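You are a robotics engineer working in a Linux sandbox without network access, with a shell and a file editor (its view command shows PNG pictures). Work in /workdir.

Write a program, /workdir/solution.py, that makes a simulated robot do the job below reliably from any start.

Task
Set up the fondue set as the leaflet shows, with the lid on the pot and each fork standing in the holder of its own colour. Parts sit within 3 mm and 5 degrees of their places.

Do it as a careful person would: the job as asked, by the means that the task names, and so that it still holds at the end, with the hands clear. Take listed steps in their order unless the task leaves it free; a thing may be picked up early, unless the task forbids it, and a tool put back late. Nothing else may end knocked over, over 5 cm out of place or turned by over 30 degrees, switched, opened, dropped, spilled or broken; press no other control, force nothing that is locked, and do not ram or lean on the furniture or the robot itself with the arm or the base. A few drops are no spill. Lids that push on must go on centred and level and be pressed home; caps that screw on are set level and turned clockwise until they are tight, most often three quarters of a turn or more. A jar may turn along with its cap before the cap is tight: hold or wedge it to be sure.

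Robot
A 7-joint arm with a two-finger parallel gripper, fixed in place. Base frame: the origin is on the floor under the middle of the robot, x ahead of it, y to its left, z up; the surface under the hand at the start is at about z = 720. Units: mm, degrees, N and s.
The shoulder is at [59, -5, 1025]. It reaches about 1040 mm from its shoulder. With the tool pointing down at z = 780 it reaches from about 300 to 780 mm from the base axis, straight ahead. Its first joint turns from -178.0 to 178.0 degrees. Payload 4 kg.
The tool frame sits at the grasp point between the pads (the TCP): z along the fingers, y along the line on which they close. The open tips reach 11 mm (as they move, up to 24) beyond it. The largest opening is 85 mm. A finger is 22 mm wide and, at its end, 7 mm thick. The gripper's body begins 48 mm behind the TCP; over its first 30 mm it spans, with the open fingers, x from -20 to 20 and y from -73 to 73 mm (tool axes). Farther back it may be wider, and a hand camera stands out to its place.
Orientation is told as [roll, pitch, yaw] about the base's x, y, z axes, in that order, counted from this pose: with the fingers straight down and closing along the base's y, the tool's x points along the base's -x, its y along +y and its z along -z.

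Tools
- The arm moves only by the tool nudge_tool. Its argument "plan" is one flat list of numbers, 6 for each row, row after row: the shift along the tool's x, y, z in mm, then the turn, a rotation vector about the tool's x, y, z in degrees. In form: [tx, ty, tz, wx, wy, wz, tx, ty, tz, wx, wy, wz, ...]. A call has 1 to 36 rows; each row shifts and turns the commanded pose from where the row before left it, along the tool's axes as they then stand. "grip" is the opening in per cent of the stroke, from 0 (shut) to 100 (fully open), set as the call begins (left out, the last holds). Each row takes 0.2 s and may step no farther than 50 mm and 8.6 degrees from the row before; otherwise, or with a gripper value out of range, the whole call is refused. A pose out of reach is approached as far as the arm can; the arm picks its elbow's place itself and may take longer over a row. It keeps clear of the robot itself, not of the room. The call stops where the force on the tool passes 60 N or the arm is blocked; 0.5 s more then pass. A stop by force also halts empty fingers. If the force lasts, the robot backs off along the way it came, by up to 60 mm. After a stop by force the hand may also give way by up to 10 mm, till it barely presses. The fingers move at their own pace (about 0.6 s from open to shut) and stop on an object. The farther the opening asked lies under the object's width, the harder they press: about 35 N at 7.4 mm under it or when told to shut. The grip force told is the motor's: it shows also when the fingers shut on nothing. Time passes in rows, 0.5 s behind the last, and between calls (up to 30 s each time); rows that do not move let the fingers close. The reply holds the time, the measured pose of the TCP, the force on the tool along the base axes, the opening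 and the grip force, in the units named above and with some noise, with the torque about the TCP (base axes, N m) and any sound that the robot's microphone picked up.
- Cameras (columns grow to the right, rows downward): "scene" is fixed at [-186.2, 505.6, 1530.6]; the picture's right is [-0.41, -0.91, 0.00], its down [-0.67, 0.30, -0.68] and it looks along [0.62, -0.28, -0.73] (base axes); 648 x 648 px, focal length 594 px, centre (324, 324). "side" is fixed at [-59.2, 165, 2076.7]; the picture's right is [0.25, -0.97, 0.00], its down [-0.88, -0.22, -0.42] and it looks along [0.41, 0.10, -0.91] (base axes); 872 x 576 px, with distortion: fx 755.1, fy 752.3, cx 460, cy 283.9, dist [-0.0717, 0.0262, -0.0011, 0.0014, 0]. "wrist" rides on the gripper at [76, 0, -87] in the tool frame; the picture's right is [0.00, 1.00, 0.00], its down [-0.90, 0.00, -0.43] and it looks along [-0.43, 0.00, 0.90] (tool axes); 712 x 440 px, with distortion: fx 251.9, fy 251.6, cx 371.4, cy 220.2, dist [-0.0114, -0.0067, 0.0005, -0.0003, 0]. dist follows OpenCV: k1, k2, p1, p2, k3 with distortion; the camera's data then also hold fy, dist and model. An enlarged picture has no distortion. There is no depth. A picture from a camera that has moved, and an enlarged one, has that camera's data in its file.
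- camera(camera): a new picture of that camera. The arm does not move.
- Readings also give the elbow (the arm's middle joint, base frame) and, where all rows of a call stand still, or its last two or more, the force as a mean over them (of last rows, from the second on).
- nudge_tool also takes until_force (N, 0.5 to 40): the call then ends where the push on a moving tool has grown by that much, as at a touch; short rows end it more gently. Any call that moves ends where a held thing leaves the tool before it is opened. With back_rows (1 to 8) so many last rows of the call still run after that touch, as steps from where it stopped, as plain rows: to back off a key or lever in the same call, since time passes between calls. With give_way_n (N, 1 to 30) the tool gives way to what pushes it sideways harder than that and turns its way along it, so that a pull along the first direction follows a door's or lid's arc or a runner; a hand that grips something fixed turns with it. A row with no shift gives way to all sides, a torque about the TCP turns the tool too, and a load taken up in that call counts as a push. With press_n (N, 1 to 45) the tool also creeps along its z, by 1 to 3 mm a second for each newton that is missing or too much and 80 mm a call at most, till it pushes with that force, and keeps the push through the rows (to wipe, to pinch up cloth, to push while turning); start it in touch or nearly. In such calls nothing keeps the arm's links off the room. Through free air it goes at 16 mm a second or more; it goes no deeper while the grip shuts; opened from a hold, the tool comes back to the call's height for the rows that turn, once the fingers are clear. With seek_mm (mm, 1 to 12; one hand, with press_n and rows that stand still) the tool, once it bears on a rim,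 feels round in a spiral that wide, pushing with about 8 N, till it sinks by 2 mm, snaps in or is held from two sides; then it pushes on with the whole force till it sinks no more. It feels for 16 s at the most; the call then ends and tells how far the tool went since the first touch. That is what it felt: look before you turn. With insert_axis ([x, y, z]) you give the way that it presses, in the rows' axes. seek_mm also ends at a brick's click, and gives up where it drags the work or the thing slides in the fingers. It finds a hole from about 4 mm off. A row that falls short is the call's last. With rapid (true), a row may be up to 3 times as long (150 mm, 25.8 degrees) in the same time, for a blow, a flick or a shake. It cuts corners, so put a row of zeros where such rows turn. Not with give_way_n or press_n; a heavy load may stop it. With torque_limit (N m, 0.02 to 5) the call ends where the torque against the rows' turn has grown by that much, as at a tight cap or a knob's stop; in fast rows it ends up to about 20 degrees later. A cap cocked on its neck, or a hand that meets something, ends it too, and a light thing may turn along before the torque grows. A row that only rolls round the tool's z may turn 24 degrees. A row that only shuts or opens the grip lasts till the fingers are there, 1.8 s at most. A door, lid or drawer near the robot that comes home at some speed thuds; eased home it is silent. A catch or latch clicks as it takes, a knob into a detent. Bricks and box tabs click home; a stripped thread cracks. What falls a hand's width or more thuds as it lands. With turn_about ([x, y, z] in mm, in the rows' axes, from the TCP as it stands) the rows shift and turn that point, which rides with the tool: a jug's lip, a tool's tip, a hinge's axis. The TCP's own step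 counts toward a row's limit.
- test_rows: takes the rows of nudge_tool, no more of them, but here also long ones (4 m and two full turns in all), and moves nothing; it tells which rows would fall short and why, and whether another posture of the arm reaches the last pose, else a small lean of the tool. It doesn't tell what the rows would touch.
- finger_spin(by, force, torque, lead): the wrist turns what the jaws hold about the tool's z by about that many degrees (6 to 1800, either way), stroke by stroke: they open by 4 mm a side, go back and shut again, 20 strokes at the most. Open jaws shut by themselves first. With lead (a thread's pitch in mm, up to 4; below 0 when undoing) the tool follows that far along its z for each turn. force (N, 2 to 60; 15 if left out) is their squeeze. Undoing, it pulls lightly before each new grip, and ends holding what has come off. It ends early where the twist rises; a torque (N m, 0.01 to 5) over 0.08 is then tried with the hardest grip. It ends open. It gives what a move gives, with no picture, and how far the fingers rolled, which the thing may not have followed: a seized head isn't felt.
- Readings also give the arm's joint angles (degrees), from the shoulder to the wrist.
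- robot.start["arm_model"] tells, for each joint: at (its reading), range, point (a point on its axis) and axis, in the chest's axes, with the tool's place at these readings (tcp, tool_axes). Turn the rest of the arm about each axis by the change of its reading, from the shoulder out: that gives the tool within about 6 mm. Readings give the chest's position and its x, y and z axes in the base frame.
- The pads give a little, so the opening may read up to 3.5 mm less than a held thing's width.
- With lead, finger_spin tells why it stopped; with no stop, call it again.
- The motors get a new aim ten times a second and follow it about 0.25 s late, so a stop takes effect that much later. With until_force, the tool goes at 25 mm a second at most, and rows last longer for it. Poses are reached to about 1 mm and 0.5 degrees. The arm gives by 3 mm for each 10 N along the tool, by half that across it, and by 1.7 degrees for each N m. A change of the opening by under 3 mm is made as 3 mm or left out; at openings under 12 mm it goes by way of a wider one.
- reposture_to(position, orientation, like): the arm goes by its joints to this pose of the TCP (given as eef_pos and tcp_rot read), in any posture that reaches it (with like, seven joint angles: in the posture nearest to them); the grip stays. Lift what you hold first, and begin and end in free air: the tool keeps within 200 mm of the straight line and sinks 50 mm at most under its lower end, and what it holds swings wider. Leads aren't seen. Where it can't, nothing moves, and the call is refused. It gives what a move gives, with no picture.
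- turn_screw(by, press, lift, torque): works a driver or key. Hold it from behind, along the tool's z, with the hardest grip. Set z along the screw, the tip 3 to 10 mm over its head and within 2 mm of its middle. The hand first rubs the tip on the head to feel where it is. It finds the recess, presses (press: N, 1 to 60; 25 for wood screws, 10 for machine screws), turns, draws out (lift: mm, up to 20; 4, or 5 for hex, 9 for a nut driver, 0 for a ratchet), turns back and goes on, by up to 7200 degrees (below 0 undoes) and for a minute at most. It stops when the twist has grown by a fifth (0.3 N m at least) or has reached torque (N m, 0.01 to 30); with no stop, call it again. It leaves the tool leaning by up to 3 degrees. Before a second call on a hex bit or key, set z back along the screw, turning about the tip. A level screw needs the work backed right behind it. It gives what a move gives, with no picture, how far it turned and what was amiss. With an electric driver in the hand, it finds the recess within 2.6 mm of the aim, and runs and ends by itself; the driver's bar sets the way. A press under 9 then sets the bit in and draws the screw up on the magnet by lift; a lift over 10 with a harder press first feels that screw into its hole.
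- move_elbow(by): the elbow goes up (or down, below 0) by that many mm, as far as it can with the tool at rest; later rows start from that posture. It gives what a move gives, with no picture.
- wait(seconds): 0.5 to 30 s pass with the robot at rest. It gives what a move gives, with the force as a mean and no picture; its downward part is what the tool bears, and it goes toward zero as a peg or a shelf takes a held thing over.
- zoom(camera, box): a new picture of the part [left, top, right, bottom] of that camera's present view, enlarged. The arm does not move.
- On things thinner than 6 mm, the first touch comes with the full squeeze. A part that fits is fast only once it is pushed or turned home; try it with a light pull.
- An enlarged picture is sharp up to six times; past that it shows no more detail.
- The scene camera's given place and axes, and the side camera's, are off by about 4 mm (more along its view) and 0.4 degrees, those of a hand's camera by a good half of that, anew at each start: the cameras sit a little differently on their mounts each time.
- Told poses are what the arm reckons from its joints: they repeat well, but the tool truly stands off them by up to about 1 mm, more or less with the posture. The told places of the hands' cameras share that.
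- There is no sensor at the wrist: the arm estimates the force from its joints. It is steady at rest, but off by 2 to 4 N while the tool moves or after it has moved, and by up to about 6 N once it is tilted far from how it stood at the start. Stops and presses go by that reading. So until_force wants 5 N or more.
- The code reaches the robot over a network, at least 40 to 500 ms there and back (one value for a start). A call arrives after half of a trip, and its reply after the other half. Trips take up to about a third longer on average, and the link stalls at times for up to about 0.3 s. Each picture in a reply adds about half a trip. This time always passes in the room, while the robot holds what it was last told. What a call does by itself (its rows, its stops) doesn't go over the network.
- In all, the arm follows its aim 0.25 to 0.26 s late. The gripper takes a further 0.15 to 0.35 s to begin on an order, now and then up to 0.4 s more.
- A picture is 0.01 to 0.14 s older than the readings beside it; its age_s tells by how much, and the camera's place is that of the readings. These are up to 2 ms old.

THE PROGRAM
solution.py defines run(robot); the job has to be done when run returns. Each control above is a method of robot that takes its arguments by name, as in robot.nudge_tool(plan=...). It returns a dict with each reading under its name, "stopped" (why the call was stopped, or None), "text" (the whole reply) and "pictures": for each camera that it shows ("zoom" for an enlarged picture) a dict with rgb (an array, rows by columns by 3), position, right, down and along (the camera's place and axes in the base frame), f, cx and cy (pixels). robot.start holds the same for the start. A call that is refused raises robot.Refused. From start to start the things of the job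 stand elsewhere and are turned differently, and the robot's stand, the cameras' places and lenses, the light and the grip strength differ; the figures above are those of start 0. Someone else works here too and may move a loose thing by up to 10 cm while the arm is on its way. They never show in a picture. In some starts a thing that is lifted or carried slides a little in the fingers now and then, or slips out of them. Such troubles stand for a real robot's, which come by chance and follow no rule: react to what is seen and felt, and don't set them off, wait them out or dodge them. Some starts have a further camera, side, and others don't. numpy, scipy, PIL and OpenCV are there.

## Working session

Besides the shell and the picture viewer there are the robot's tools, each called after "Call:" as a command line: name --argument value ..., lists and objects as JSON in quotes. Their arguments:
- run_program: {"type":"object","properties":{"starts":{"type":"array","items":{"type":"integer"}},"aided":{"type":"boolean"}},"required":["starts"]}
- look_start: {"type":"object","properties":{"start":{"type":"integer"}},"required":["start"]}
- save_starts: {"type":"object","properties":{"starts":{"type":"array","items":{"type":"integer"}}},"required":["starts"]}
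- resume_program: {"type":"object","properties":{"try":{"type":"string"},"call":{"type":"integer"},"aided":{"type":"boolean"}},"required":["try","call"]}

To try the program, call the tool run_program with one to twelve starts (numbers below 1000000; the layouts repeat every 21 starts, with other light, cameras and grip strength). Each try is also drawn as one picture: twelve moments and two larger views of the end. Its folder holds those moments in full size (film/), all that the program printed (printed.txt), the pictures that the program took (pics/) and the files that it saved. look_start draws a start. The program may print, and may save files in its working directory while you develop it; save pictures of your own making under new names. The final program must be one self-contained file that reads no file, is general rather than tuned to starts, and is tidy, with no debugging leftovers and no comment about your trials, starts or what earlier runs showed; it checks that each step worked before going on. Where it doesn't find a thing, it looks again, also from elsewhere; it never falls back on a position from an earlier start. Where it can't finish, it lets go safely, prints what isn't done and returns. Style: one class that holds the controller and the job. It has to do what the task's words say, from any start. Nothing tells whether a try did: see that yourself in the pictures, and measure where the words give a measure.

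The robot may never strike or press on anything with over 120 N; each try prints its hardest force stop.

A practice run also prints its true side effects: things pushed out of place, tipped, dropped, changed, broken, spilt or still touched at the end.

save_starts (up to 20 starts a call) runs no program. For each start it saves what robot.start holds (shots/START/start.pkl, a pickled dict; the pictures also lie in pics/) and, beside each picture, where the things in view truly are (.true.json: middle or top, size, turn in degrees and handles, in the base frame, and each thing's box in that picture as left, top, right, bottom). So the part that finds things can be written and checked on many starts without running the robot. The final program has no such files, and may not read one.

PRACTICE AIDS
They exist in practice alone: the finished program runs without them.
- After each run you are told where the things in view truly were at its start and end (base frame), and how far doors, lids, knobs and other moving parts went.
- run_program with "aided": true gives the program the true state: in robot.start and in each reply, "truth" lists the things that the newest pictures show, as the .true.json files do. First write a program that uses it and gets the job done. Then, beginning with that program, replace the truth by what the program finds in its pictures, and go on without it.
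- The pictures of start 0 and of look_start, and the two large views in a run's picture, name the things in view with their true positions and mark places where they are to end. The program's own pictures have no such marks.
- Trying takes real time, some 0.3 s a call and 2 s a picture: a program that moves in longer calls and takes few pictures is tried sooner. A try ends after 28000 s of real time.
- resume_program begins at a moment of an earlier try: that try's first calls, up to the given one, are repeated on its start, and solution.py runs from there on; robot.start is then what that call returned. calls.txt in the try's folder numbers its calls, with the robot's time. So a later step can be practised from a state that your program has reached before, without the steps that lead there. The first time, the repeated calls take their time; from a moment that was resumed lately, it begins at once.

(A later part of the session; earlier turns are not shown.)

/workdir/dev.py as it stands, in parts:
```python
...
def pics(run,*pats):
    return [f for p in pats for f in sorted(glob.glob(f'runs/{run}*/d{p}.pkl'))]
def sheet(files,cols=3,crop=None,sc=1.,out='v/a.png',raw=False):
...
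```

```bash
cd /workdir && sed -n 1,380p src/d_job.py
```

```text
# ---------------------------------------------------------------- the arm's ways

CRUISE = TABLE + 235
ROOMY = 25.0
HOPELESS = -1000.0
DETOUR = -45.0
ASLANT = 12.0


def azimuth(position):
    return bearing(position - SHOULDER)


def distance_out(position):
    return norm((position - SHOULDER)[:2])


def polar(angle, distance, height):
    return np.r_[(SHOULDER + distance * heading(angle))[:2], height]


def wrist_of(tool):
    return apply(tool, [0, 0, -WRIST_LENGTH]) - SHOULDER


def twist_of(tool):
    """The wrist's roll from the middle of its range, where the camera is on the far side."""
    return wrap(yaw_of(tool @ FINGERS_DOWN) + 180 - azimuth(tool[:3, 3]))


def bend_of(tool):
    """The wrist's bend with the elbow up; below zero when the fingers point farther out than the forearm."""
    wrist = wrist_of(tool)
    span = np.clip(norm(wrist), 150, ARM_REACH)
    droop = np.degrees(np.arccos((FOREARM ** 2 + span ** 2 - UPPER_ARM ** 2) / (2 * FOREARM * span)))
    fingers = tool[:3, 2] @ turn("yz", [angle_between(UP, wrist) + droop, bearing(wrist)])[:3, :3]
    return np.copysign(angle_between(UP, fingers), fingers[0])


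def overreach(tool):
    """How far the tool has to come toward the robot to be in reach."""
    wrist = wrist_of(tool)
    return norm(wrist[:2]) - np.sqrt(max(ARM_REACH ** 2 - wrist[2] ** 2, 0))


def in_reach(tool):
    return shift(*-max(overreach(tool) + 5, 0) * heading(bearing(wrist_of(tool)))) @ tool


def strain(tool):
    """How awkward the pose is for the arm."""
    twist, bend = abs(twist_of(tool)), bend_of(tool)
    return (0.25 * tilt_of(tool @ FINGERS_DOWN) + 0.01 * twist + 0.4 * max(twist - 155, 0)
            + max(20 - bend, 0) + 2 * max(bend - 110, 0) + 0.2 * max(overreach(tool) + 30, 0))


def line(start, end, pace):
    """Poses on the straight way, no farther apart than pace or a row's turn."""
    step = step_of(inv(start) @ end)
    count = int(max(1, np.ceil(norm(step[:3]) / pace), np.ceil(norm(step[3:]) / 8)))
    return [start @ motion(step * (k + 1) / count) for k in range(count)]


def arc(start, end, roll, bulge):
    """Poses on the way round the robot, bulging toward it, the wrist rolling by roll."""
    ends = [np.array([azimuth(pose[:3, 3]), distance_out(pose[:3, 3]), pose[2, 3]]) for pose in (start, end)]
    change = np.r_[wrap(ends[1][0] - ends[0][0]), (ends[1] - ends[0])[1:]]
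    yaw, spin = yaw_of(start @ FINGERS_DOWN), roll + change[0]
    first, last = inv(level(start[:3, 3], yaw)) @ start, inv(level(end[:3, 3], yaw + spin)) @ end
    lean = step_of(inv(first) @ last)
    length = norm(end[:3, 3] - start[:3, 3]) + 2 * abs(bulge)
    count = int(max(1, np.ceil(length / 25), np.ceil((abs(spin) + norm(lean)) / 7.5)))
    return [level(polar(*(ends[0] + share * change - [0, bulge * np.sin(np.pi * share), 0])), yaw + share * spin)
            @ first @ motion(share * lean) for share in np.arange(1, count + 1) / count]


def viewpoint(target, twist=0.0, lean=0.0, height=CRUISE):
    """The tool's pose at that height from which the camera sees the target past the fingers."""
    tool = hand_pose(height * UP, azimuth(target) - 180 + twist, lean)
    eye, ray = apply(tool, MOUNT[:3, 3]), tool[:3, :3] @ [-0.15, 0, 1]
    return shift(*(target - eye - ray * (target[2] - eye[2]) / ray[2])) @ tool


def gap(obstacles, cloud, tools):
    """The room that the cloud, riding on the tool, has at each of those poses."""
    points = np.array([apply(tool, cloud) for tool in tools])
    return np.minimum(obstacles.query(points, distance_upper_bound=ROOMY)[0].min(1), ROOMY)


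def middle_of(name, pose):
    cloud = thing_cloud(name)
    return apply(pose, (cloud.min(0) + cloud.max(0)) / 2)


def lowest(name, pose):
    return apply(pose, thing_cloud(name))[:, 2].min()


def misfit(name, pose, seat):
    """How far a part stands off its seat, in mm and degrees."""
    offset, spin = inv(seat) @ pose, HANDLING[kind_of(name)].spin
    twisted = abs(wrap(yaw_of(offset), spin)) if spin > 30 else 0.0
    return norm(offset[:3, 3]), max(tilt_of(offset), twisted)


# ---------------------------------------------------------------- the job


class FondueSetter:
    def __init__(self, robot):
        self.robot, self.reading = robot, robot.start
        self.mount, self.lens = MOUNT, lens_of(robot.start["pictures"]["wrist"])
        self.table_colour = None
        self.poses, self.homes, self.seats, self.done = {}, {}, dict(SEATS), []
        self.held, self.grasp, self.first_hold, self.hold = None, None, None, None

    # ------------------------------------------------------------ moving

    def tool(self):
        return shift(*self.reading["eef_pos"]) @ turn("xyz", self.reading["tcp_rot"]) @ FINGERS_DOWN

    def width(self):
        return self.reading["grip_width"]

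    def rows(self, path, pace):
        poses = [self.tool()]
        for pose in path:
            poses += line(poses[-1], pose, pace)
        return np.array([step_of(inv(a) @ b) for a, b in zip(poses, poses[1:])])

    def move(self, path, pace=45.0, **options):
        """Moves the tool through the poses. Returns whether it got through without a stop."""
        rows = np.vstack([self.rows(path, pace), np.zeros(6)])
        for part in np.array_split(rows, -(-len(rows) // 36)):
            self.reading = self.robot.nudge_tool(plan=part.ravel().tolist(), **options)
            if self.reading["stopped"]:
                self.log("   STOP", self.reading["stopped"][:52], self.reading["eef_pos"], self.reading["ft_force"], self.width())  # DEV
                return False
        return True

    def settle(self, goal):
        """Takes out what is left of the way to the goal."""
        error = step_of(inv(self.tool()) @ goal)
        if norm(error[:3]) > 1.2 or norm(error[3:]) > 0.6:
            self.move([goal], 15)

    def grip(self, opening):
        self.reading = self.robot.nudge_tool(plan=[0.0] * 6, grip=100 * min(opening / FULL_OPENING, 1))

    def obstacles(self, skipped=None, floor=0.0):
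        """The surfaces of all things but the skipped one, as far as they rise over the floor."""
        points = np.vstack([SHOULDER, *[apply(pose, thing_cloud(name)) for name, pose in self.poses.items()
                                        if name != skipped]])
        return cKDTree(points[points[:, 2] > floor])

    def load(self):
        """The hand and what it holds, as points in the tool's frame."""
        hand = hand_cloud(round(self.width()))
        return np.vstack([hand, apply(self.hold, thing_cloud(self.held))]) if self.held else hand

    def roll_to(self, goal):
        """By how much the wrist rolls on its way to the goal, within its range."""
        joint = self.reading["joint angles"][6]
        return twist_of(goal) - joint - wrap(twist_of(self.tool()) - joint)

    def route(self, goal):
        """The lowest way up, round and down to the goal that keeps clear of all things."""
        start, cloud, obstacles = self.tool(), self.load(), self.obstacles(self.held)
        hang = max(tool[2, 3] - apply(tool, cloud)[:, 2].min() for tool in (start, goal))
        room_at_ends, best = gap(obstacles, cloud, [start, goal]) - 2, (np.inf, [])
        for height in np.arange(TABLE + 40 + hang if self.held else CRUISE, TABLE + 420, 20):
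            first, last = (raised(tool, max(height - tool[2, 3], 0)) for tool in (start, goal))
            for bulge in (0, 50, 100) if self.held else (0,):
                path = [*line(start, first, 30), first, *arc(first, last, self.roll_to(goal), bulge), last]
                path = [in_reach(tool) for tool in path + line(last, goal, 30)[:-1]] + [goal]
                to_ends = norm(np.array(path)[:, None, :3, 3] - [start[:3, 3], goal[:3, 3]], axis=2)
                lack = np.max(np.minimum((room_at_ends + 0.15 * to_ends).min(1), 18) - gap(obstacles, cloud, path))
                if lack <= 0:
                    self.log("   way", round(height - hang - TABLE), bulge) if self.held else 0  # DEV
                    return path
                best = min(best, (lack, path), key=lambda option: option[0])
        self.log("   route lacks", best[0], room_at_ends)  # DEV
        return best[1]

    def travel(self, goal):
        """Goes to the goal clear of all things. Returns whether the tool got there."""
        for _ in range(2):
            if not self.move(self.route(goal)):
                return False
            error = step_of(inv(self.tool()) @ goal)
            if norm(error[:3]) < 10 and norm(error[3:]) < 4:
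                return True
            self.log("   SHORT", error, self.reading["joint angles"])  # DEV
        return False

    def unfold(self, angle):
        """Brings the arm into its working posture, high over the table."""
        tool = self.tool()
        self.move([raised(tool, max(TABLE + 400 - tool[2, 3], 0))], grip=100)
        try:
            self.reading = self.robot.reposture_to(position=polar(angle, 430, TABLE + 400).tolist(),
                                                   orientation=[0, 0, wrap(angle - 180)],
                                                   like=[angle, 20, 0, 70, 0, 90, 0])
        except self.robot.Refused:
            self.travel(hand_pose(polar(angle, 430, TABLE + 400), angle - 180))

    # ------------------------------------------------------------ looking

    def look(self, points=None):
        """A picture of the hand's camera, enlarged to the points."""
        box = self.frame_round(points) if points is not None else None
        reply = self.robot.zoom(camera="wrist", box=box) if box else self.robot.camera(camera="wrist")
        picture = reply["pictures"]["zoom" if box else "wrist"]
        tool = told_camera(picture) @ inv(MOUNT)
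        tool[:3, 3] = self.reading["eef_pos"]
        view = view_of(picture, tool @ self.mount, [(hand_solids(round(self.width())), tool)])
        view.tool = tool
        self.seen(reply, view, picture)  # DEV
        if self.table_colour is None:
            self.table_colour = table_colour(view)
        return balance(view, self.table_colour)

    def frame_round(self, points):
        pixels, inside = project(SimpleNamespace(camera=self.tool() @ self.mount, **self.lens), points)
        if not inside.any():
            return None
        size = self.lens["size"]
        low, high = pixels[inside].min(0) - 18, pixels[inside].max(0) + 18
        half = size / 2 * np.clip(np.max((high - low) / size), 1 / 6, 1)
        centre = np.clip((low + high) / 2, half, size - half)
        return [int(round(value)) for value in (*(centre - half), *(centre + half))]

    def look_at(self, *names):
        return self.look(np.vstack([apply(self.poses[name], thing_cloud(name)) for name in names]))

    def others(self, *names):
        return [(SOLIDS[name], pose) for name, pose in self.poses.items() if name not in (*names, "leaflet")]

    def views_of(self, names, offsets=((0, -70), (0, 70))):
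        """Enlarged pictures of the things from several sides."""
        target = middle_of(names[0], self.poses[names[0]])
        obstacles, cloud, views = self.obstacles(), self.load(), []
        for offset in offsets:
            options = [in_reach(viewpoint(target, 0, lean, height) @ shift(*offset))
                       for height in (CRUISE, CRUISE + 50, CRUISE + 110) for lean in (0, 20, 35)]
            self.travel(max(options, key=lambda tool: gap(obstacles, cloud, [tool])[0]
                            - 0.2 * max(280 - distance_out(tool[:3, 3]), 0)))
            views.append(self.look_at(*names))
        return views

    def refit(self, name, views, slack, reach=6.0, frame=None):
        """Measures a thing anew near where it is thought to be. Returns whether it is seen there."""
        pose, support = fit(name, self.poses[name], views, slack, self.others(name), frame, reach)
        self.log("  fit", name, step_of(inv(self.poses[name]) @ pose), "support", support)  # DEV
        self.draw(name, views, [(name, pose)])  # DEV
        if support > SURE:
            self.poses[name] = pose
        return support > SURE

    # ------------------------------------------------------------ finding the things

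    def base_guesses(self):
        """Places where the base may stand: as the fixed cameras show it, then as a sweep of the hand's does."""
        found = []
        for name, picture in self.robot.start["pictures"].items():
            if name != "wrist":
                view = view_of(picture, told_camera(picture))
                found += search("base", shift(z=TABLE), TABLE + PLATE_TOP, 0, [balance(view, table_colour(view))],
                                (300, 0), 640, 4.0)[:2]
        for score, pose in sorted(found, key=lambda pair: -pair[0]):
            if 300 < distance_out(pose[:3, 3]) < 750:
                yield pose[:3, 3]
        for angle in (0, 40, -40, 80, -80):
            self.travel(hand_pose(polar(angle, 430, TABLE + 400), angle - 180, 20))
            yield search("base", shift(z=TABLE), TABLE + PLATE_TOP, 0, [self.look()],
                         polar(angle, 530, 0), 380, 4.0)[0][1][:3, 3]

    def find_base(self):
        """Finds the base and the colours of its holders, and measures on it how the camera sits on the hand."""
        for count, place in enumerate(self.base_guesses()):
            if count == 0:
                self.unfold(azimuth(place))
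            self.travel(in_reach(viewpoint(place, 0, 15, CRUISE + 60)))
            self.table_colour = None
            self.look()
            view = self.look(apply(shift(*place), thing_cloud("base") * 1.2))
            guess = search("base", shift(z=TABLE), TABLE + HOLDER_TOP, 360, [view], place, 170, 1.5)[0][1]
            pose, support = fit("base", guess, [view], [4, 4, 2, 0.4, 0.4, 3], reach=9)
            self.log("base", pose[:3, 3], yaw_of(pose), support)  # DEV
            self.draw("base", [view], [("base", pose)])  # DEV
            if support > SURE:
                break
        else:
            raise RuntimeError("the base is not to be found")
        self.poses["base"] = pose
        views, sightings = [view], [(view.camera, pose)]
        for twist, height in ((135, CRUISE + 50), (45, CRUISE - 15), (-45, CRUISE + 50), (-135, CRUISE - 15)):
            self.travel(in_reach(viewpoint(pose[:3, 3], twist, 0, height)))
            views.append(self.look_at("base"))
            seen, support = fit("base", pose, views[-1:], [4, 4, 2, 0.4, 0.4, 2], reach=12)
            if support > SURE:
                sightings.append((views[-1].camera, seen))
        correction, self.poses["base"], left = calibrate("base", sightings)
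        self.log("calibrated", len(sightings), step_of(correction), self.poses["base"][:3, 3], left)  # DEV
        self.draw("calib", views, [])  # DEV
        self.mount = self.mount @ correction
        for view in views:
            view.camera = view.tool @ self.mount
        walls = [apply(self.poses["base"] @ at, tube(8.8, 8.9, 20, HOLDER_TOP).skin) for at in HOLDERS]
        for at, tint in zip(HOLDERS, self.tints_of(walls, views, self.others())):
            self.seats[tint + " fork"] = "base", at @ shift(z=PLATE_TOP)

    def tints_of(self, surfaces, views, things):
        """Shares the six tints out among six surfaces."""
        colours = [colours_at(points, views, things) for points in surfaces]
        shares = np.array([[has_tint(seen, tint).sum() / (len(seen) + 1) for tint in FORK_TINTS] for seen in colours])
        chosen = linear_sum_assignment(-shares)
        self.log("tints", [FORK_TINTS[k] for k in chosen[1]], shares[chosen], (shares.sum(1) - shares[chosen]))  # DEV
        return [FORK_TINTS[k] for k in chosen[1]]

    def survey(self):
        """Wide pictures of the table round the base."""
        base, views = self.poses["base"][:3, 3], []
        for offset in (-30, 0, 30):
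            angle = azimuth(base) + offset
            self.travel(hand_pose(polar(angle, distance_out(base) - 100, TABLE + 410), angle - 180, 20))
            views.append(self.look())
        return views

    def overlaps(self, name, pose):
        centre = middle_of(name, pose)[:2]
        return any(norm(apply(other, thing_cloud(thing))[:, :2] - centre, axis=1).min() < 15
                   or norm(other[:2, 3] - centre) < 60 and thing == "ring"
                   for thing, other in self.poses.items() if thing != name)

    def spot(self, name, views, centre, reach):
        """The likeliest pose of a thing that stands on the table, and how well the views bear it out."""
        face, period = FACES[name]
        table, options = self.poses["base"][2, 3], [(0.0, None)]
        for score, guess in search(name, shift(z=table), table + face, period or 30 * (name == "collar"), views, centre, reach + 40):
            if norm(guess[:2, 3] - centre[:2]) < reach and not self.overlaps(name, guess) and len(options) < 4:
                pose, support = fit(name, guess, views, [2, 2, 0.05, 0.03, 0.03, 3], self.others(name))
                options.append((np.sqrt(max(score, 0) * support), pose))
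        self.log("spot", name, [(round(float(a), 2), np.round(p[:2, 3]).tolist()) for a, p in options[1:]])  # DEV
        return max(options, key=lambda option: option[0])

    def find_things(self):
        views, base = self.survey(), self.poses["base"][:3, 3]
        for name in ("pot", "lid", "ring", "block", "rack", "tin", "collar", "cup"):
            score, pose = self.spot(name, views, base, 420)
            if pose is None:
                raise RuntimeError(f"the {name} is not to be found")
            self.poses[name] = pose
        self.poses["leaflet"] = search("leaflet", shift(z=TABLE), TABLE + 1, 360, views, base, 560, 4.0)[0][1]
        self.draw("survey", views, list(self.poses.items()))  # DEV
        self.find_legs()
        self.find_forks()
        self.homes = dict(self.poses)

    def find_legs(self):
        rack = self.poses["rack"]
        self.poses.update({name: rack @ pocket for name, pocket in zip(LEGS, POCKETS)})
        views = self.views_of(["rack", *LEGS])
        rack = fit("rack", rack, views, [3, 3, 0.1, 0.05, 0.05, 2])[0]
        ways = [[fit("leg", way @ pocket @ turn("y", 4), views, [1, 0.7, 0.3, 1.5, 3, 1.5], [(SOLIDS["rack"], rack)])
                 for pocket in POCKETS] for way in (rack, rack @ turn("z", 180))]
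        legs = max(ways, key=lambda way: sum(support for _, support in way))
        self.log("legs", np.array([[s for _, s in way] for way in ways]).ravel())  # DEV
        self.poses.update({name: pose for name, (pose, _) in zip(LEGS, legs)}, rack=rack)
        self.draw("legs", views, [(name, self.poses[name]) for name in ("rack", *LEGS)])  # DEV

    def find_forks(self):
        block, names = self.poses["block"], [tint + " fork" for tint in FORK_TINTS]
        self.poses.update({name: block @ hole @ shift(z=-40) for name, hole in zip(names, BLOCK_HOLES)})
        views = self.views_of(["block", *names], ((0, -110), (0, 0), (0, 110)))
        block = fit("block", block, views, [3, 3, 0.1, 0.05, 0.05, 2])[0]
        forks = [fit("fork", block @ hole @ shift(z=-40), views, [0.7, 0.7, 0.3, 3.5, 3.5, 0.01],
                     [(SOLIDS["block"], block)], block @ hole @ shift(z=-20), 16) for hole in BLOCK_HOLES]
        self.log("forks", np.array([s for _, s in forks]))  # DEV
        things = [(SOLIDS["fork"], pose) for pose, _ in forks]
```

```bash
cd /workdir && sed -n 380,720p src/d_job.py
```

```text
        things = [(SOLIDS["fork"], pose) for pose, _ in forks]
        tints = self.tints_of([apply(pose, SOLIDS["fork"][0].skin) for pose, _ in forks], views, things)
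        self.poses.update({tint + " fork": pose for tint, (pose, _) in zip(tints, forks)}, block=block)
        self.draw("forks", views, [(name, self.poses[name]) for name in ("block", *names)])  # DEV

    # ------------------------------------------------------------ finding things again

    def shift_with_load(self, name, pose):
        """Takes a thing to stand at a new pose, along with what it carries."""
        change = pose @ inv(self.poses[name])
        carried = {"rack": "leg", "block": "fork"}.get(name)
        for other in self.poses:
            at_home = other in self.homes and norm((self.poses[other] - self.homes[other])[:3, 3]) < 10
            if other in self.done if name == "base" else kind_of(other) == carried and at_home:
                self.poses[other] = change @ self.poses[other]
        for other in self.homes:
            if kind_of(other) == carried:
                self.homes[other] = change @ self.homes[other]
        self.poses[name] = pose

    def views_round(self, place):
        """Pictures of the table round a place."""
        views, square = [], place + 190 * np.array([[-1, -1, 0], [1, -1, 0], [1, 1, 0], [-1, 1, 0], [0, 0, 0]])
        for offset in ((60, -90), (-50, 0), (60, 90)):
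            self.travel(in_reach(viewpoint(place, 0, 15, CRUISE + 90) @ shift(*offset)))
            views.append(self.look(square))
        return views

    def review(self, views):
        """Follows up the things on the table that no longer stand where they did."""
        for name in FACES:
            if name in self.poses and name not in ("base", "leaflet", *self.done) and tilt_of(self.poses[name]) < 5:
                pose, support = fit(name, self.poses[name], views, [2, 2, 0.05, 0.03, 0.03, 3], self.others(name))
                if support < SURE:
                    score, pose = self.spot(name, views, pose[:3, 3], 130)
                    self.log("review", name, support, score)  # DEV
                    if score > SURE:
                        period = FACES[name][1] or 360
                        turned = wrap(yaw_of(pose) - yaw_of(self.poses[name]), period)
                        self.shift_with_load(name, level(pose[:3, 3], yaw_of(self.poses[name]) + turned))

    def resting_places(self, name, views, centre, reach):
        """Poses in which a part may have come to rest round the centre."""
        kind, table = kind_of(name), self.poses["base"][2, 3]
        rests = [(rest, face, 360) for rest, face in FALLEN.get(kind, [])]
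        rests += [(np.eye(4), *FACES[kind])] if kind in FACES else []
        found = [option for rest, face, period in rests for height in (table, table + 10, table + 28, table + 46)
                 for option in search(name, raised(rest, height), height + face, period, views, centre, reach)[:3]]
        return [pose for _, pose in sorted(found, key=lambda option: -option[0])[:10]]

    def fit_freely(self, name, guess, views, reach):
        """Fits a part that may lie in any way. Returns how well the views bear it out, and its pose."""
        frame = guess @ shift(*middle_of(name, np.eye(4)))
        spin = 8 if HANDLING[kind_of(name)].spin > 15 else 0.01
        pose, support = fit(name, guess, views, [5, 5, 5, 8, 8, spin], self.others(name), frame, reach)
        if spin < 1 and tilt_of(pose) > ASLANT:
            pose = pose @ turn("z", bearing(pose[2]))
        pose = raised(pose, max(self.poses["base"][2, 3] - lowest(name, pose), 0))
        return support * min(0.25 + tint_share(name, pose, views, self.others(name)), 1), pose

    def look_closely(self, name, guess):
        """Measures a part from three sides. Returns whether it is near the guess."""
        self.poses[name] = guess
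        views = self.views_of([name], ((20, -80), (-60, 0), (20, 80)))
        merit, pose = max((self.fit_freely(name, raised(guess, height), views, 14) for height in (0, -10, 10)),
                          key=lambda option: option[0])
        merit, self.poses[name] = self.fit_freely(name, pose, views, 4)
        self.log("  closely", name, merit, middle_of(name, self.poses[name]), self.truly(name))  # DEV
        self.draw("closely " + name, views, [(name, self.poses[name])])  # DEV
        if merit < SURE:
            del self.poses[name]
        return merit >= SURE

    def find_again(self, name):
        """Looks for a part that is not where it should be: round where it last was, then all over the table."""
        last = self.poses.pop(name)
        place = np.r_[middle_of(name, last)[:2], TABLE]
        self.grip(FULL_OPENING)
        views = self.views_round(place)
        for centre, reach in ((place, 210), (self.poses["base"][:3, 3], 440)):
            views += self.survey() if reach > 210 else []
            self.review(views)
            guesses = [last, self.homes[name], self.seat_of(name), *self.resting_places(name, views, centre, reach)]
            options = sorted((self.fit_freely(name, guess, views, 12) for guess in guesses), key=lambda pair: -pair[0])
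            self.log("again", name, [(round(float(a), 2), np.round(middle_of(name, p)).tolist(), round(tilt_of(p))) for a, p in options[:5]], self.true_places(name))  # DEV
            self.draw("again " + name, views[-3:], [(name, options[0][1])])  # DEV
            tried = []
            for merit, pose in options:
                middle = middle_of(name, pose)
                if len(tried) < 3 and merit > 0.15 and all(norm(middle - other) > 20 for other in tried):
                    tried.append(middle)
                    if self.look_closely(name, pose):
                        return
        raise RuntimeError(f"the {name} is not to be found")

    # ------------------------------------------------------------ choosing grasps

    def seat_of(self, name):
        (carrier, place), base = self.seats[name], self.poses["base"]
        return level([*self.poses[carrier][:2, 3], base[2, 3]], yaw_of(base)) @ place

    def seated(self, name):
        distance, angle = misfit(name, self.poses[name], self.seat_of(name))
        return distance < 3 and angle < (7 if kind_of(name) == "fork" else 5)

    def ratings(self, name, pose, tools, openings):
        """How well the hand can work on the part in that pose at each of the tool's poses, and draw back."""
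        floor, standoff = lowest(name, pose), HANDLING[kind_of(name)].standoff
        obstacles, found = self.obstacles(name, floor + 3), np.full(len(tools), HOPELESS)
        for k, (tool, opening) in enumerate(zip(tools, openings)):
            cloud = hand_cloud(round(opening))
            if overreach(tool) < -5 and tilt_of(tool @ FINGERS_DOWN) < 72 and apply(tool, cloud)[:, 2].min() > floor - 1:
                room = gap(obstacles, cloud, [tool @ shift(z=-standoff * share) for share in (0, 0.3, 0.6, 1)]).min()
                found[k] = room - 4 * max(8 - room, 0) - strain(tool) if room > 2 else HOPELESS
        return found

    def best_spin(self, name, seat, hold, width):
        """Of the poses in which the part fits the seat, the handiest, after its rating."""
        poses = [seat @ turn("z", spin) for spin in range(0, 360, HANDLING[kind_of(name)].spin)]
        ratings = self.ratings(name, seat, [pose @ inv(hold) for pose in poses], [width + 12] * len(poses))
        return ratings.max(), poses[ratings.argmax()]

    def best_grasp(self, name, pose):
        """The handiest grasp for taking the part from the pose to its seat, or at least off the pose, after its
        rating.
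        """
        part = HANDLING[kind_of(name)]
        ratings = self.ratings(name, pose, [pose @ grasp.pose for grasp in part.grasps],
                               [grasp.width + part.margin for grasp in part.grasps])
        ratings -= [grasp.cost for grasp in part.grasps]
        best = 2 * HOPELESS, None
        for k in np.argsort(-ratings):
            grasp = part.grasps[k]
            if ratings[k] < HOPELESS / 2 or ratings[k] + ROOMY <= best[0]:
                break
            onward = self.best_spin(name, self.seat_of(name), inv(grasp.pose), grasp.width)[0]
            best = max(best, (ratings[k] + max(onward, DETOUR), grasp), key=lambda option: option[0])
            if part.spin <= 30 and tilt_of(pose) < ASLANT:
                break
        return best

    def spare_pose(self, name):
        """A free pose in which to put the held part down, so as to take it up in a better way."""
        kind, table = kind_of(name), self.poses["base"][2, 3]
        homes = [self.homes[name]] + [self.seat_of(other) for other in LEGS if kind == "leg" and other not in self.done]
        poses = [self.best_spin(name, home @ turn("z", spin), self.hold, self.grasp.width)[1]
                 for home in homes for spin in (0, 180)]
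        for other in self.done:
            place = np.r_[self.homes[other][:2, 3], table]
            poses += [level(place, azimuth(place) + side) @ rest for side in (-110, -70, 70, 110)
                      for rest, _ in FALLEN.get(kind, []) if other in FACES]
        options = [(HOPELESS, None)]
        for pose in poses:
            rating = self.ratings(name, pose, [pose @ inv(self.hold)], [self.grasp.width + 12])[0]
            if tilt_of(pose) > ASLANT:
                rating -= 3 * (ROOMY - gap(self.obstacles(name), thing_cloud(name), [pose])[0])
            if rating > HOPELESS / 2:
                options.append((rating + self.best_grasp(name, pose)[0], pose))
        self.log("spare", [(round(a), np.round(p[:3, 3]).tolist(), round(tilt_of(p))) for a, p in sorted(options[1:], key=lambda o: -o[0])[:4]])  # DEV
        return max(options, key=lambda option: option[0])[1]

    # ------------------------------------------------------------ handling the parts

    def holding(self):
        """Whether the fingers still hold the part; if so, or if it has just left them, it is noted where."""
        if self.held:
            self.poses[self.held] = self.tool() @ self.hold
            if self.width() < max(self.grasp.width - 6, 2):
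                self.held = None
        return self.held is not None

    def pick(self, name, grasp):
        """Grasps a part and lifts it. Returns whether it is in the hand."""
        kind, part, standing = kind_of(name), HANDLING[kind_of(name)], tilt_of(self.poses[name]) < ASLANT
        back = shift(z=-part.standoff)
        tool = self.poses[name] @ grasp.pose  # DEV
        self.log("grasp", name, "twist", twist_of(tool), "lean", tilt_of(tool @ FINGERS_DOWN), "bend", bend_of(tool), "width", grasp.width, "cost", grasp.cost)  # DEV
        self.grip(grasp.width + part.margin)
        if not self.travel(self.poses[name] @ grasp.pose @ back):
            return False
        slack, frame = [3, 3, 0.1, 0.1, 0.1, 3], shift(*middle_of(name, self.poses[name]))
        if standing and kind in ("leg", "fork"):
            slack, frame = [1, 1, 0.3, 2, 2, 1.5 if kind == "leg" else 0.01], None
        if not self.refit(name, [self.look_at(name)], slack, 9, frame):
            return False
        self.log("  ", self.truly(name))  # DEV
        goal = self.poses[name] @ grasp.pose
        self.settle(goal @ back)
        if self.move([goal], 5, until_force=10):
            self.settle(goal)
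        elif norm((self.tool() - goal)[:3, 3]) < 4:
            self.move([raised(self.tool(), 1.5)])
        else:
            self.move([self.tool() @ back], 15)
            return False
        self.grip(0)
        self.log("  gripped", self.width(), step_of(inv(goal) @ self.tool()), self.reading["ft_force"], self.reading["grasp_force"])  # DEV
        if abs(self.width() - grasp.width) > 4:
            self.grip(grasp.width + part.margin)
            self.move([self.tool() @ back], 15)
            return False
        self.held, self.grasp = name, grasp
        self.first_hold = self.hold = inv(self.tool()) @ self.poses[name]
        way = self.poses[name][:3, 2] * max(part.depth + 4, 20) if standing else 20 * UP
        return self.move([in_reach(shift(*way) @ self.tool())], 8) and self.measure_hold([self.look_at_held()])

    def look_at_held(self):
        points = apply(self.tool() @ self.first_hold, thing_cloud(self.held))
        return self.look(np.vstack([points, points - 25 * UP]))

    def measure_hold(self, views):
        """Measures how the part sits between the fingers. Returns whether they still hold it."""
        for view in views:
            view.camera, view.hand, view.tool = views[-1].camera, views[-1].hand, views[-1].tool
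        tool = views[-1].tool
        pose, support = fit_held(self.held, tool @ self.first_hold, views)
        self.log("  hold", "SLID" if support != fit_held.scores[0] else "firm", step_of(inv(tool) @ pose @ inv(self.first_hold)), "foot", (inv(tool) @ pose)[:3, 3] - self.first_hold[:3, 3], fit_held.scores, self.width())  # DEV
        self.poses[self.held] = tool @ self.first_hold  # DEV
        self.draw("held " + self.held, views, [(self.held, pose), ])  # DEV
        if support > SURE:
            self.hold = inv(tool) @ pose
        self.log("  ", self.truly(self.held))  # DEV
        return self.holding()

    def check_base(self):
        """Measures the base anew from where the hand is. Returns by what it stands off where it was thought."""
        before = self.poses["base"]
        view = self.look_at("base")
        pose, support = fit("base", before, [view], [1, 1, 0.3, 0.05, 0.05, 0.5], self.others("base"), reach=4)
        self.log("  fit base", step_of(inv(before) @ pose), "support", support)  # DEV
        self.draw("base", [view], [("base", pose)])  # DEV
        if support > SURE:
            self.shift_with_load("base", pose)
        return self.poses["base"] @ inv(before)

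    def lower(self, goal):
        """Carries the held part to the goal and lowers it in. Returns whether it went home."""
        kind, base = kind_of(self.held), self.poses["base"][:3, 3]
        depth = HANDLING[kind].depth if tilt_of(goal) < ASLANT else 5
        outward = (goal[:3, 3] - base) * [1, 1, 0]
        aside = shift(*unit(outward) * 60 + 30 * UP) if kind == "leg" else shift(z=12)

        def tool_at(height):
            return raised(goal @ inv(self.hold), height)

        self.log("lower", self.held, "twist", twist_of(tool_at(0)), "lean", tilt_of(tool_at(0) @ FINGERS_DOWN), "bend", bend_of(tool_at(0)))  # DEV
        for attempt in range(3):
            if not self.travel(in_reach(aside @ tool_at(depth + 22))):
                return False
            views = [self.look_at_held()]
            if not (self.move([tool_at(depth + 22)], 20) and self.measure_hold(views + [self.look_at_held()])):
                return False
            if norm(outward) < PLATE_RADIUS:
                goal = self.check_base() @ goal
            if self.move([tool_at(depth + 6)], 8):
                self.settle(tool_at(depth + 6))
            if not self.holding():
                return False
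            self.move([tool_at(-3)], 3, until_force=15 if kind in ("ring", "pot") else 10)
            if attempt and self.holding() and (self.tool() - tool_at(0))[2, 3] > 2.5:
                self.feel_for_seat(tool_at(-3))
            if not self.holding():
                return False
            height = (self.tool() - tool_at(0))[2, 3]
            self.log("  lowered", step_of(inv(goal) @ self.tool() @ self.hold), self.reading["ft_force"], self.reading["wrist_torque"], self.reading["joint angles"][6])  # DEV
            if height < 2.5:
                return True
            self.log("  NOT HOME")  # DEV
            self.move([raised(self.tool(), depth + 22 - height)], 8)
        return False

    def feel_for_seat(self, goal):
        """Lets a part that bears on a rim feel round for its seat, and pushes it on toward the goal's height."""
        down = -self.tool()[2, :3]
        self.reading = self.robot.nudge_tool(plan=[0.0] * 12, press_n=10, seek_mm=5, insert_axis=down.tolist())
        self.log("  seek", self.reading["text"][:300])  # DEV
        self.move([raised(self.tool(), min((goal - self.tool())[2, 3], 0))], 3, until_force=8)

    def let_go(self):
        """Lets the part go and draws back. Returns whether it is seen to have stayed there."""
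        name, self.held = self.held, None
        self.poses[name] = self.tool() @ self.hold
        self.grip(self.grasp.width + 12)
        self.move([self.tool() @ shift(z=-HANDLING[kind_of(name)].standoff)], 12)
        lean = {"fork": 3, "leg": 1.5}.get(kind_of(name), 0.7)
        return self.refit(name, [self.look_at(name)], [0.6, 0.6, 0.3, lean, lean, 1.5], 12)

    def put_aside(self):
        """Puts the held part down where it is safe, if the fingers still hold it."""
        pose = self.spare_pose(self.held) if self.holding() else None
        if pose is not None and self.lower(pose):
            return
        if self.holding():
            self.move([raised(self.tool(), TABLE - lowest(self.held, self.poses[self.held]))], 4, until_force=8)

    def install(self, name):
        """Brings a part into its seat, from wherever it is or comes to be."""
        for _ in range(6):
            self.checkpoint(name)  # DEV
            grasp = self.best_grasp(name, self.poses[name])[1]
            if grasp is None:
                raise RuntimeError(f"the {name} lies where the fingers cannot get at it")
            picked = self.pick(name, grasp)
            rating, goal = self.best_spin(name, self.seat_of(name), self.hold, grasp.width) if picked else (HOPELESS, None)
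            if not (rating > DETOUR and self.lower(goal)):
                self.put_aside()
            if not (self.holding() and self.let_go()):
                self.log("LOST", name, self.tool()[:3, 3])  # DEV
                self.checkpoint(name, "lost")  # DEV
                self.find_again(name)
            self.log("placed" if self.seated(name) else "UNSEATED", name, step_of(inv(self.seat_of(name)) @ self.poses[name]), self.truly(name))  # DEV
            if self.seated(name):
                self.done.append(name)
                return
        raise RuntimeError(f"the {name} could not be put in its place")

    def run(self):
        try:
            self.find_base()
            self.find_things()
            for name in self.seats:
                self.install(name)
        except RuntimeError as trouble:
            print("Stopped:", trouble)
            self.log("STOPPED", trouble)  # DEV
            self.robot.wait(seconds=2)  # DEV
        self.move([in_reach(raised(self.tool(), 120))])


def run(robot):
    FondueSetter(robot).run()
```

```bash
cd /workdir && cat devhooks.py dev.py build.py ev.sh exp/lost.py sub.py; cat runs/016_start9/log.txt | sed -n 2p | cut -c200-900
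```

```text
class Counted:
    def __init__(self, robot, n=0):
        self._r, self.n = robot, n
    def __getattr__(self, k):
        a = getattr(self._r, k)
        if k in ("start", "Refused"):
            return a
        def call(**kw):
            self.n += 1
            return a(**kw)
        return call


class Dev(FondueSetter):
    KEEP = ("mount", "lens", "table_colour", "poses", "homes", "seats", "done", "held", "grasp", "first_hold", "hold", "known")
    def __init__(self, robot):
        self.shots, self.known, self.truth, self.job = 0, {}, [], None
        super().__init__(Counted(robot))

    def log(self, *words):
        print(f"{self.reading['clock']:6.1f} #{self.robot.n}", *[np.round(w, 2) if isinstance(w, (float, np.ndarray, np.floating)) else w for w in words], file=open("log.txt", "a"))

    def checkpoint(self, name, tag="try"):
        self.job = name
        pickle.dump({k: getattr(self, k) for k in self.KEEP} | dict(job=name, extra={k: v for k, v in vars(self).items() if k.startswith("last_")}), open(f"state_{self.robot.n}_{tag}_{name.replace(' ', '_')}.pkl", "wb"))

    def draw(self, tag, views, items):
        for view in views:
            self.shots += 1
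            im = (255 * (view.rgb / 255.) ** 0.7).astype(np.uint8)
            for name, pose in items:
                points = visible_edges(SOLIDS[name], pose, view.camera[:3, 3], view.hand)[0]
                pixels, inside = project(view, points)
                for u in pixels[inside]:
                    cv2.circle(im, tuple(int(round(c * 16)) for c in u), 8, (255, 0, 255), -1, cv2.LINE_AA, 4)
            stem = f"d{self.shots:03d}_{tag.replace(' ', '_')}"
            cv2.imwrite(stem + ".jpg", im[..., ::-1])
            pickle.dump(dict(picture={**view.picture, 'rgb': cv2.imencode('.png', view.rgb)[1]}, camera=view.camera, tool=view.tool, width=view.width, items=items, poses=dict(self.poses), table=self.table_colour, truth=view.truth), open(stem + ".pkl", "wb"))

    def word(self, name):
        return name.split()[0] + " fondue fork" if kind_of(name) == "fork" else kind_of(name)

    def truly(self, name):
        rows = [t for t in self.truth if t["name"].endswith(self.word(name))]
        if rows and name in self.poses:
            pose = self.tool() @ self.hold if name == self.held else self.poses[name]
            mid = apply(pose, [0, -8.9, 5]) if name == "ring" else middle_of(name, pose)
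            mid = middle_of(name, pose) if name != "ring" else min((apply(pose @ turn("z", a), [0, -8.9, 5]) for a in (0, 120, 240)), key=lambda p: norm(p - rows[0]["centre"]))
            t = min(rows, key=lambda t: norm(t["centre"] - mid))
            off = t['centre'] - mid
            local = f" in tool {np.round(off @ self.tool()[:3, :3], 1)}" if name == self.held else ""
            return f"TRUE-mine {np.round(off, 1)}{local} tilt {t['tilt']}/{tilt_of(pose):.1f}" + (" OFF" if norm(off) > 4 else "")
        return ""

    def true_places(self, name):
        return [(t["centre"], t["tilt"]) for t in self.truth if t["name"].endswith(self.word(name))]

    def seen(self, reply, view, picture):
        view.picture, view.width = picture, self.width()
        view.truth = self.truth = reply.get("truth", [])
        for t in self.truth:
            old = self.known.setdefault(t["name"], [])
            if all(norm(np.subtract(t["centre"], c)) > 3 for c in old):
                mine = self.job and t["name"].endswith(self.word(self.job)) and (self.held or getattr(self, "just", 0))
                if len(old) >= (3 if "leg" in t["name"] else 1) and not mine:
                    self.log("   MOVED", t["name"], old[-1], "->", t["centre"], "tilt", t["tilt"], "job", self.job, "tcp", self.reading["eef_pos"])
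                old.append(t["centre"])

    def let_go(self):
        self.just = 1
        try:
            return super().let_go()
        finally:
            self.just = 0


def resumed(robot, path, cls=Dev):
    """A controller with the state of an earlier try."""
    state = pickle.loads(path)
    robot.start["pictures"] = robot.camera(camera="wrist")["pictures"]
    j = cls(robot)
    vars(j).update(state.pop("extra", {}))
    vars(j).update(state)
    j.robot.n = CALL + 1
    j.reading = j.robot.wait(seconds=0.5)
    return j


def run(robot):
    Dev(robot).run()
import glob,json,pickle,time,sys,cv2,numpy as np
exec(''.join(open(f).read() for f in sorted(glob.glob('src/[abc]_*.py'))))
np.set_printoptions(precision=2,suppress=True,linewidth=160)
def truth(s):
    T={}
    for t in max((json.load(open(f))['things'] for f in glob.glob(f'shots/{s}/pics/*.true.json')),key=len): T.setdefault(t['name'],[]).append(t)
    return T
def oldview(f,mount=MOUNT,opening=85):
    d=pickle.load(open(f,'rb')); p=d['pic']; tool=told_camera(p)@inv(MOUNT); tool[:3,3]=d['pos']
    v=view_of(p,tool@mount,[(hand_solids(opening),tool)]); v.tool=tool; return v
def overlay(v,items,others=(),sc=1):
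    im=(255*(v.rgb/255.)**0.7).astype(np.uint8); im=cv2.resize(im,None,fx=sc,fy=sc,interpolation=cv2.INTER_CUBIC)
    for kind,T in items:
        P,_,w=visible_edges(SOLIDS[kind] if isinstance(kind,str) else kind,T,v.camera[:3,3],[*others,*v.hand] if isinstance(kind,str) else [])
        px,ok=project(v,P)
        for u,ww in zip(px[ok],w[ok]): cv2.circle(im,tuple(int(round(((c+.5)*sc-.5)*16)) for c in u),9,(255,0,255) if ww>.9 else (0,255,0),-1,cv2.LINE_AA,4)
    return im
def show(f,ims,cols=2):
    h=max(i.shape[0] for i in ims); w=max(i.shape[1] for i in ims); rows=(len(ims)+cols-1)//cols
    M=np.zeros((rows*h,cols*w,3),np.uint8)
    for k,i in enumerate(ims):
        r,c=divmod(k,cols); M[r*h:r*h+i.shape[0],c*w:c*w+i.shape[1]]=i
    cv2.imwrite(f,M[...,::-1])
def load(f):
    d=pickle.load(open(f,'rb')); p=dict(d['picture']); p['rgb']=cv2.imdecode(p['rgb'],1)
    v=view_of(p,d['camera'],[(hand_solids(round(d['width'])),d['tool'])]); v.tool=d['tool']; v.d=d; v.width=d['width']
    return balance(v,d['table'])
def pics(run,*pats):
    return [f for p in pats for f in sorted(glob.glob(f'runs/{run}*/d{p}.pkl'))]
def sheet(files,cols=3,crop=None,sc=1.,out='v/a.png',raw=False):
    ims=[]
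    for f in files:
        im=(255*(load(f).rgb/255.)**0.7).astype(np.uint8) if raw else cv2.imread(f[:-4]+'.jpg')[...,::-1].copy()
        if crop: im=im[:,crop[0]:crop[1]]
        im=cv2.resize(im,None,fx=sc,fy=sc,interpolation=cv2.INTER_AREA if sc<1 else cv2.INTER_CUBIC)
        cv2.putText(im,f.split('/')[-1][:-4],(4,14),0,.45,(255,255,0),1); ims.append(im)
    show(out,ims,cols)
import glob,sys
s=''.join(open(f).read() for f in sorted(glob.glob('src/[a-z]_*.py')))
if 'final' in sys.argv: s=''.join(l for l in s.splitlines(True) if not l.rstrip().endswith('# DEV'))
else:
    s=s.replace('UP = np.array','np.set_printoptions(precision=2, suppress=True, linewidth=200)\nUP = np.array',1)
    s+='\n\n'+open('devhooks.py').read()
for a in sys.argv[1:]:
    if a.endswith('.py'): s+='\n\n'+open(a).read()
    if a.endswith('.pkl'):
        call=int(a.split('/')[-1].split('_')[1]); s+=f'\n\nCALL = {call}\nSTATE = {open(a,"rb").read()!r}\n'; print('resume',a.split('/')[-2],call)
compile(s,'solution.py','exec'); open('solution.py','w').write(s); print(len(s.splitlines()),'lines')
#!/bin/bash
# notable events of a run
for d in $(ls -d runs/$1*); do echo "== $d $(grep -c ' placed ' $d/log.txt) placed"; grep -E "${2:-MOVED|SLID|LOST|STOP|SHORT|route|OFF|UNSURE|NOT HOME}" $d/log.txt | sed 's/  */ /g' | cut -c1-${3:-170}; done
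def run(robot):
    j = resumed(robot, STATE)
    name = j.job
    try:
        j.poses[name] = j.tool() @ j.hold
        j.find_again(name)
        j.install(name)
    except RuntimeError as e:
        j.log("STOPPED", e)
def sub(f,a,b):
    s=open(f).read(); assert s.count(a)==1,(f,a[:60],s.count(a)); open(f,'w').write(s.replace(a,b))
def between(f,a,b,new):
    s=open(f).read(); i=s.index(a); j=s.index(b,i); open(f,'w').write(s[:i]+new+s[j:])
g,m,v,j='src/a_geometry.py','src/b_models.py','src/c_vision.py','src/d_job.py'
 105)] [([375.0, 683.0, 781.0], 5), ([414.0, 649.0, 781.0], 5), ([487.0, 654.0, 736.0], 84)]
```

```bash
cd /workdir && python3 -c "
from dev import *
sheet(pics('016_start9','00[123]*','01[345]*'),cols=2,sc=1.)
"
```

```text
(no output)
```

View /workdir/v/a.png

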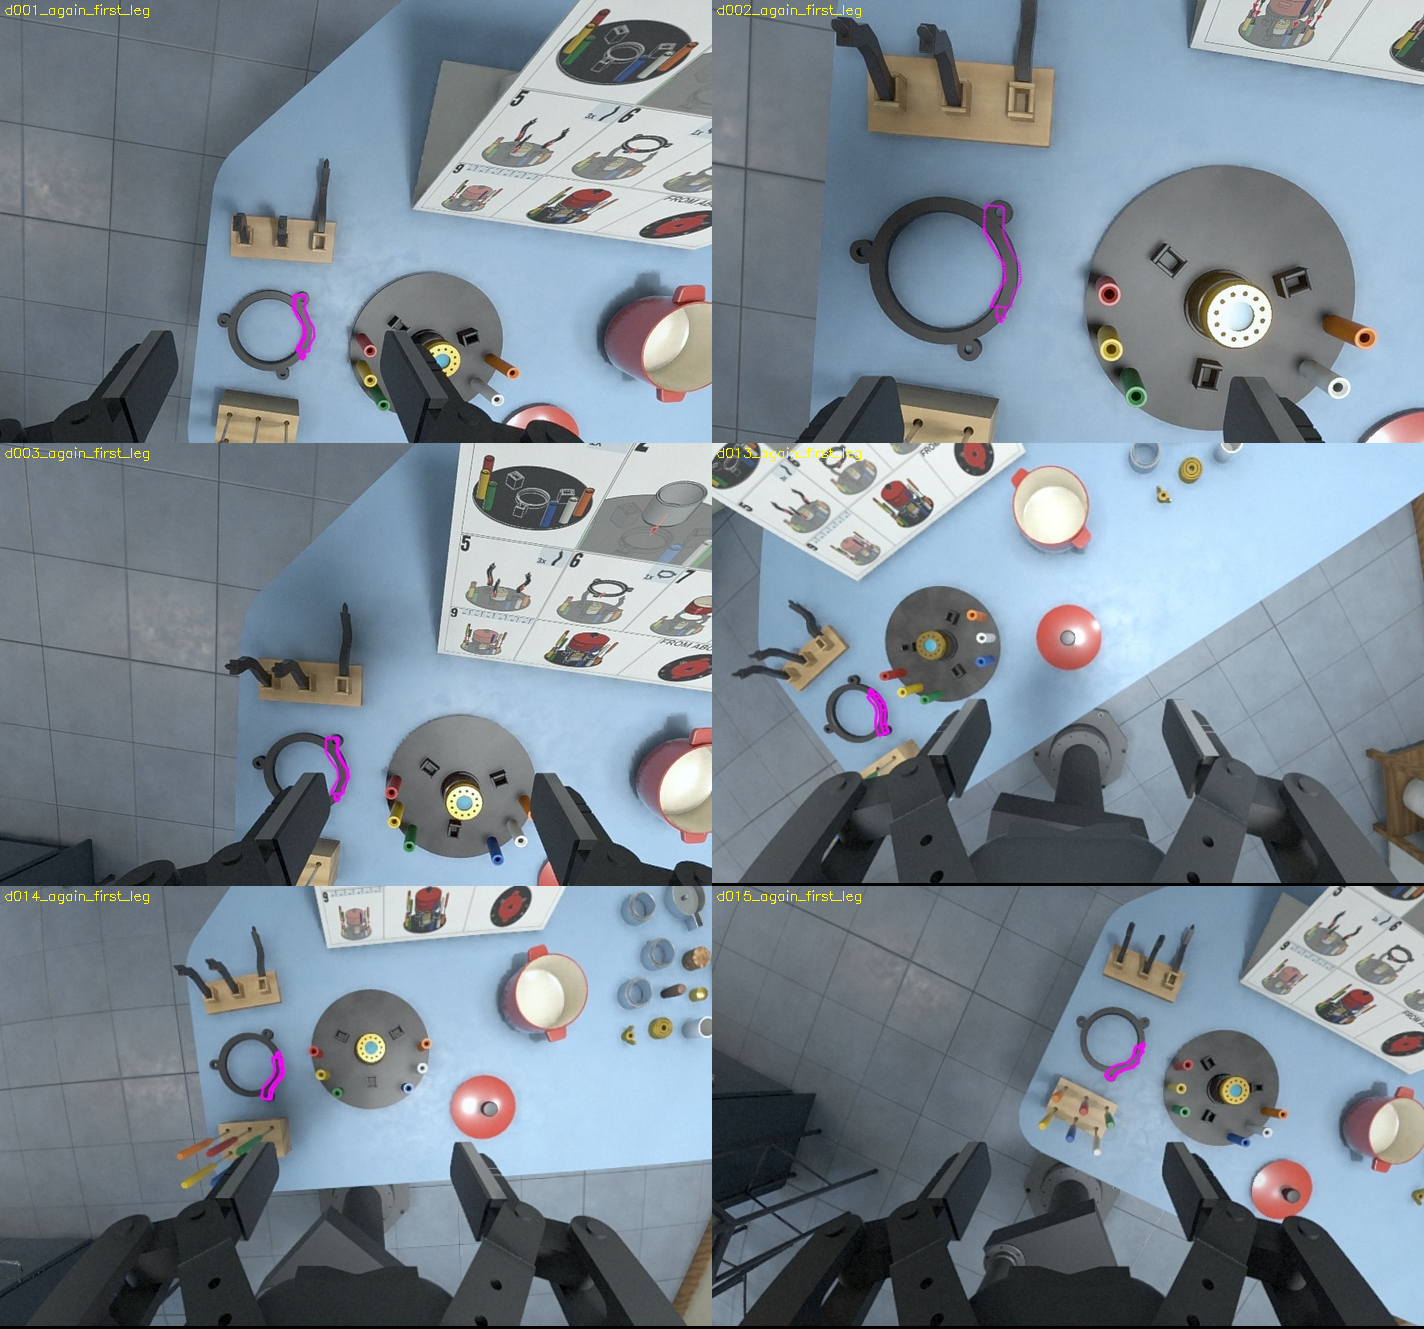

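```bash
cd /workdir && sed -n '/#8[0-9]\|#9[0-9]/p' runs/015_start9/log.txt | cut -c1-200 | tail -12; python3 build.py
```

```text
 199.7 #90   fit collar [ 0.59 -0.15  0.53  0.38 -0.1  -0.15] support 0.77
 199.7 #90 placed collar [ 0.79  0.58  0.17  0.51 -0.07 59.67] TRUE-mine [-1.1 -1.2 -1.6] tilt 0/0.5 
 199.7 #90 grasp first leg rating 7.78 19.49 twist -6.52 lean 15.77 bend 51.63 width 10
 207.3 #93   fit first leg [ 1.23  0.4   0.08 -0.22 -1.   -0.05] support 0.79
 207.3 #93    TRUE-mine [-0.1 -0.3  0.4] tilt 4/3.2
 213.6 #96   gripped 10.0 [ 0.36  0.75  0.3  -0.02 -0.07  0.29] [-0.8, -0.6, 0.2] 19.8
 215.1 #98   hold SLID [ 0.96  0.23 -0.91 -0.29 -0.35 -0.48] foot [ 0.5   0.95 -1.16] [0.6  0.68 0.61 0.64 0.33 0.4  0.38] 10.0
 215.1 #98    TRUE-mine [-1.1 -1.1 -0.7] in tool [-1.7 -0.2  0.2] tilt 4/3.7
 215.1 #98    way 40 0
 217.3 #99    STOP stopped in row 4: the held thing left the tool; the  [487.8, 590.2, 848.5] [-0.6, -2.0, -1.0] 0.0
 217.3 #99 LOST first leg [487.8 590.2 848.5]
 217.3 #99 STOPPED the first leg is lost
1545 lines
```

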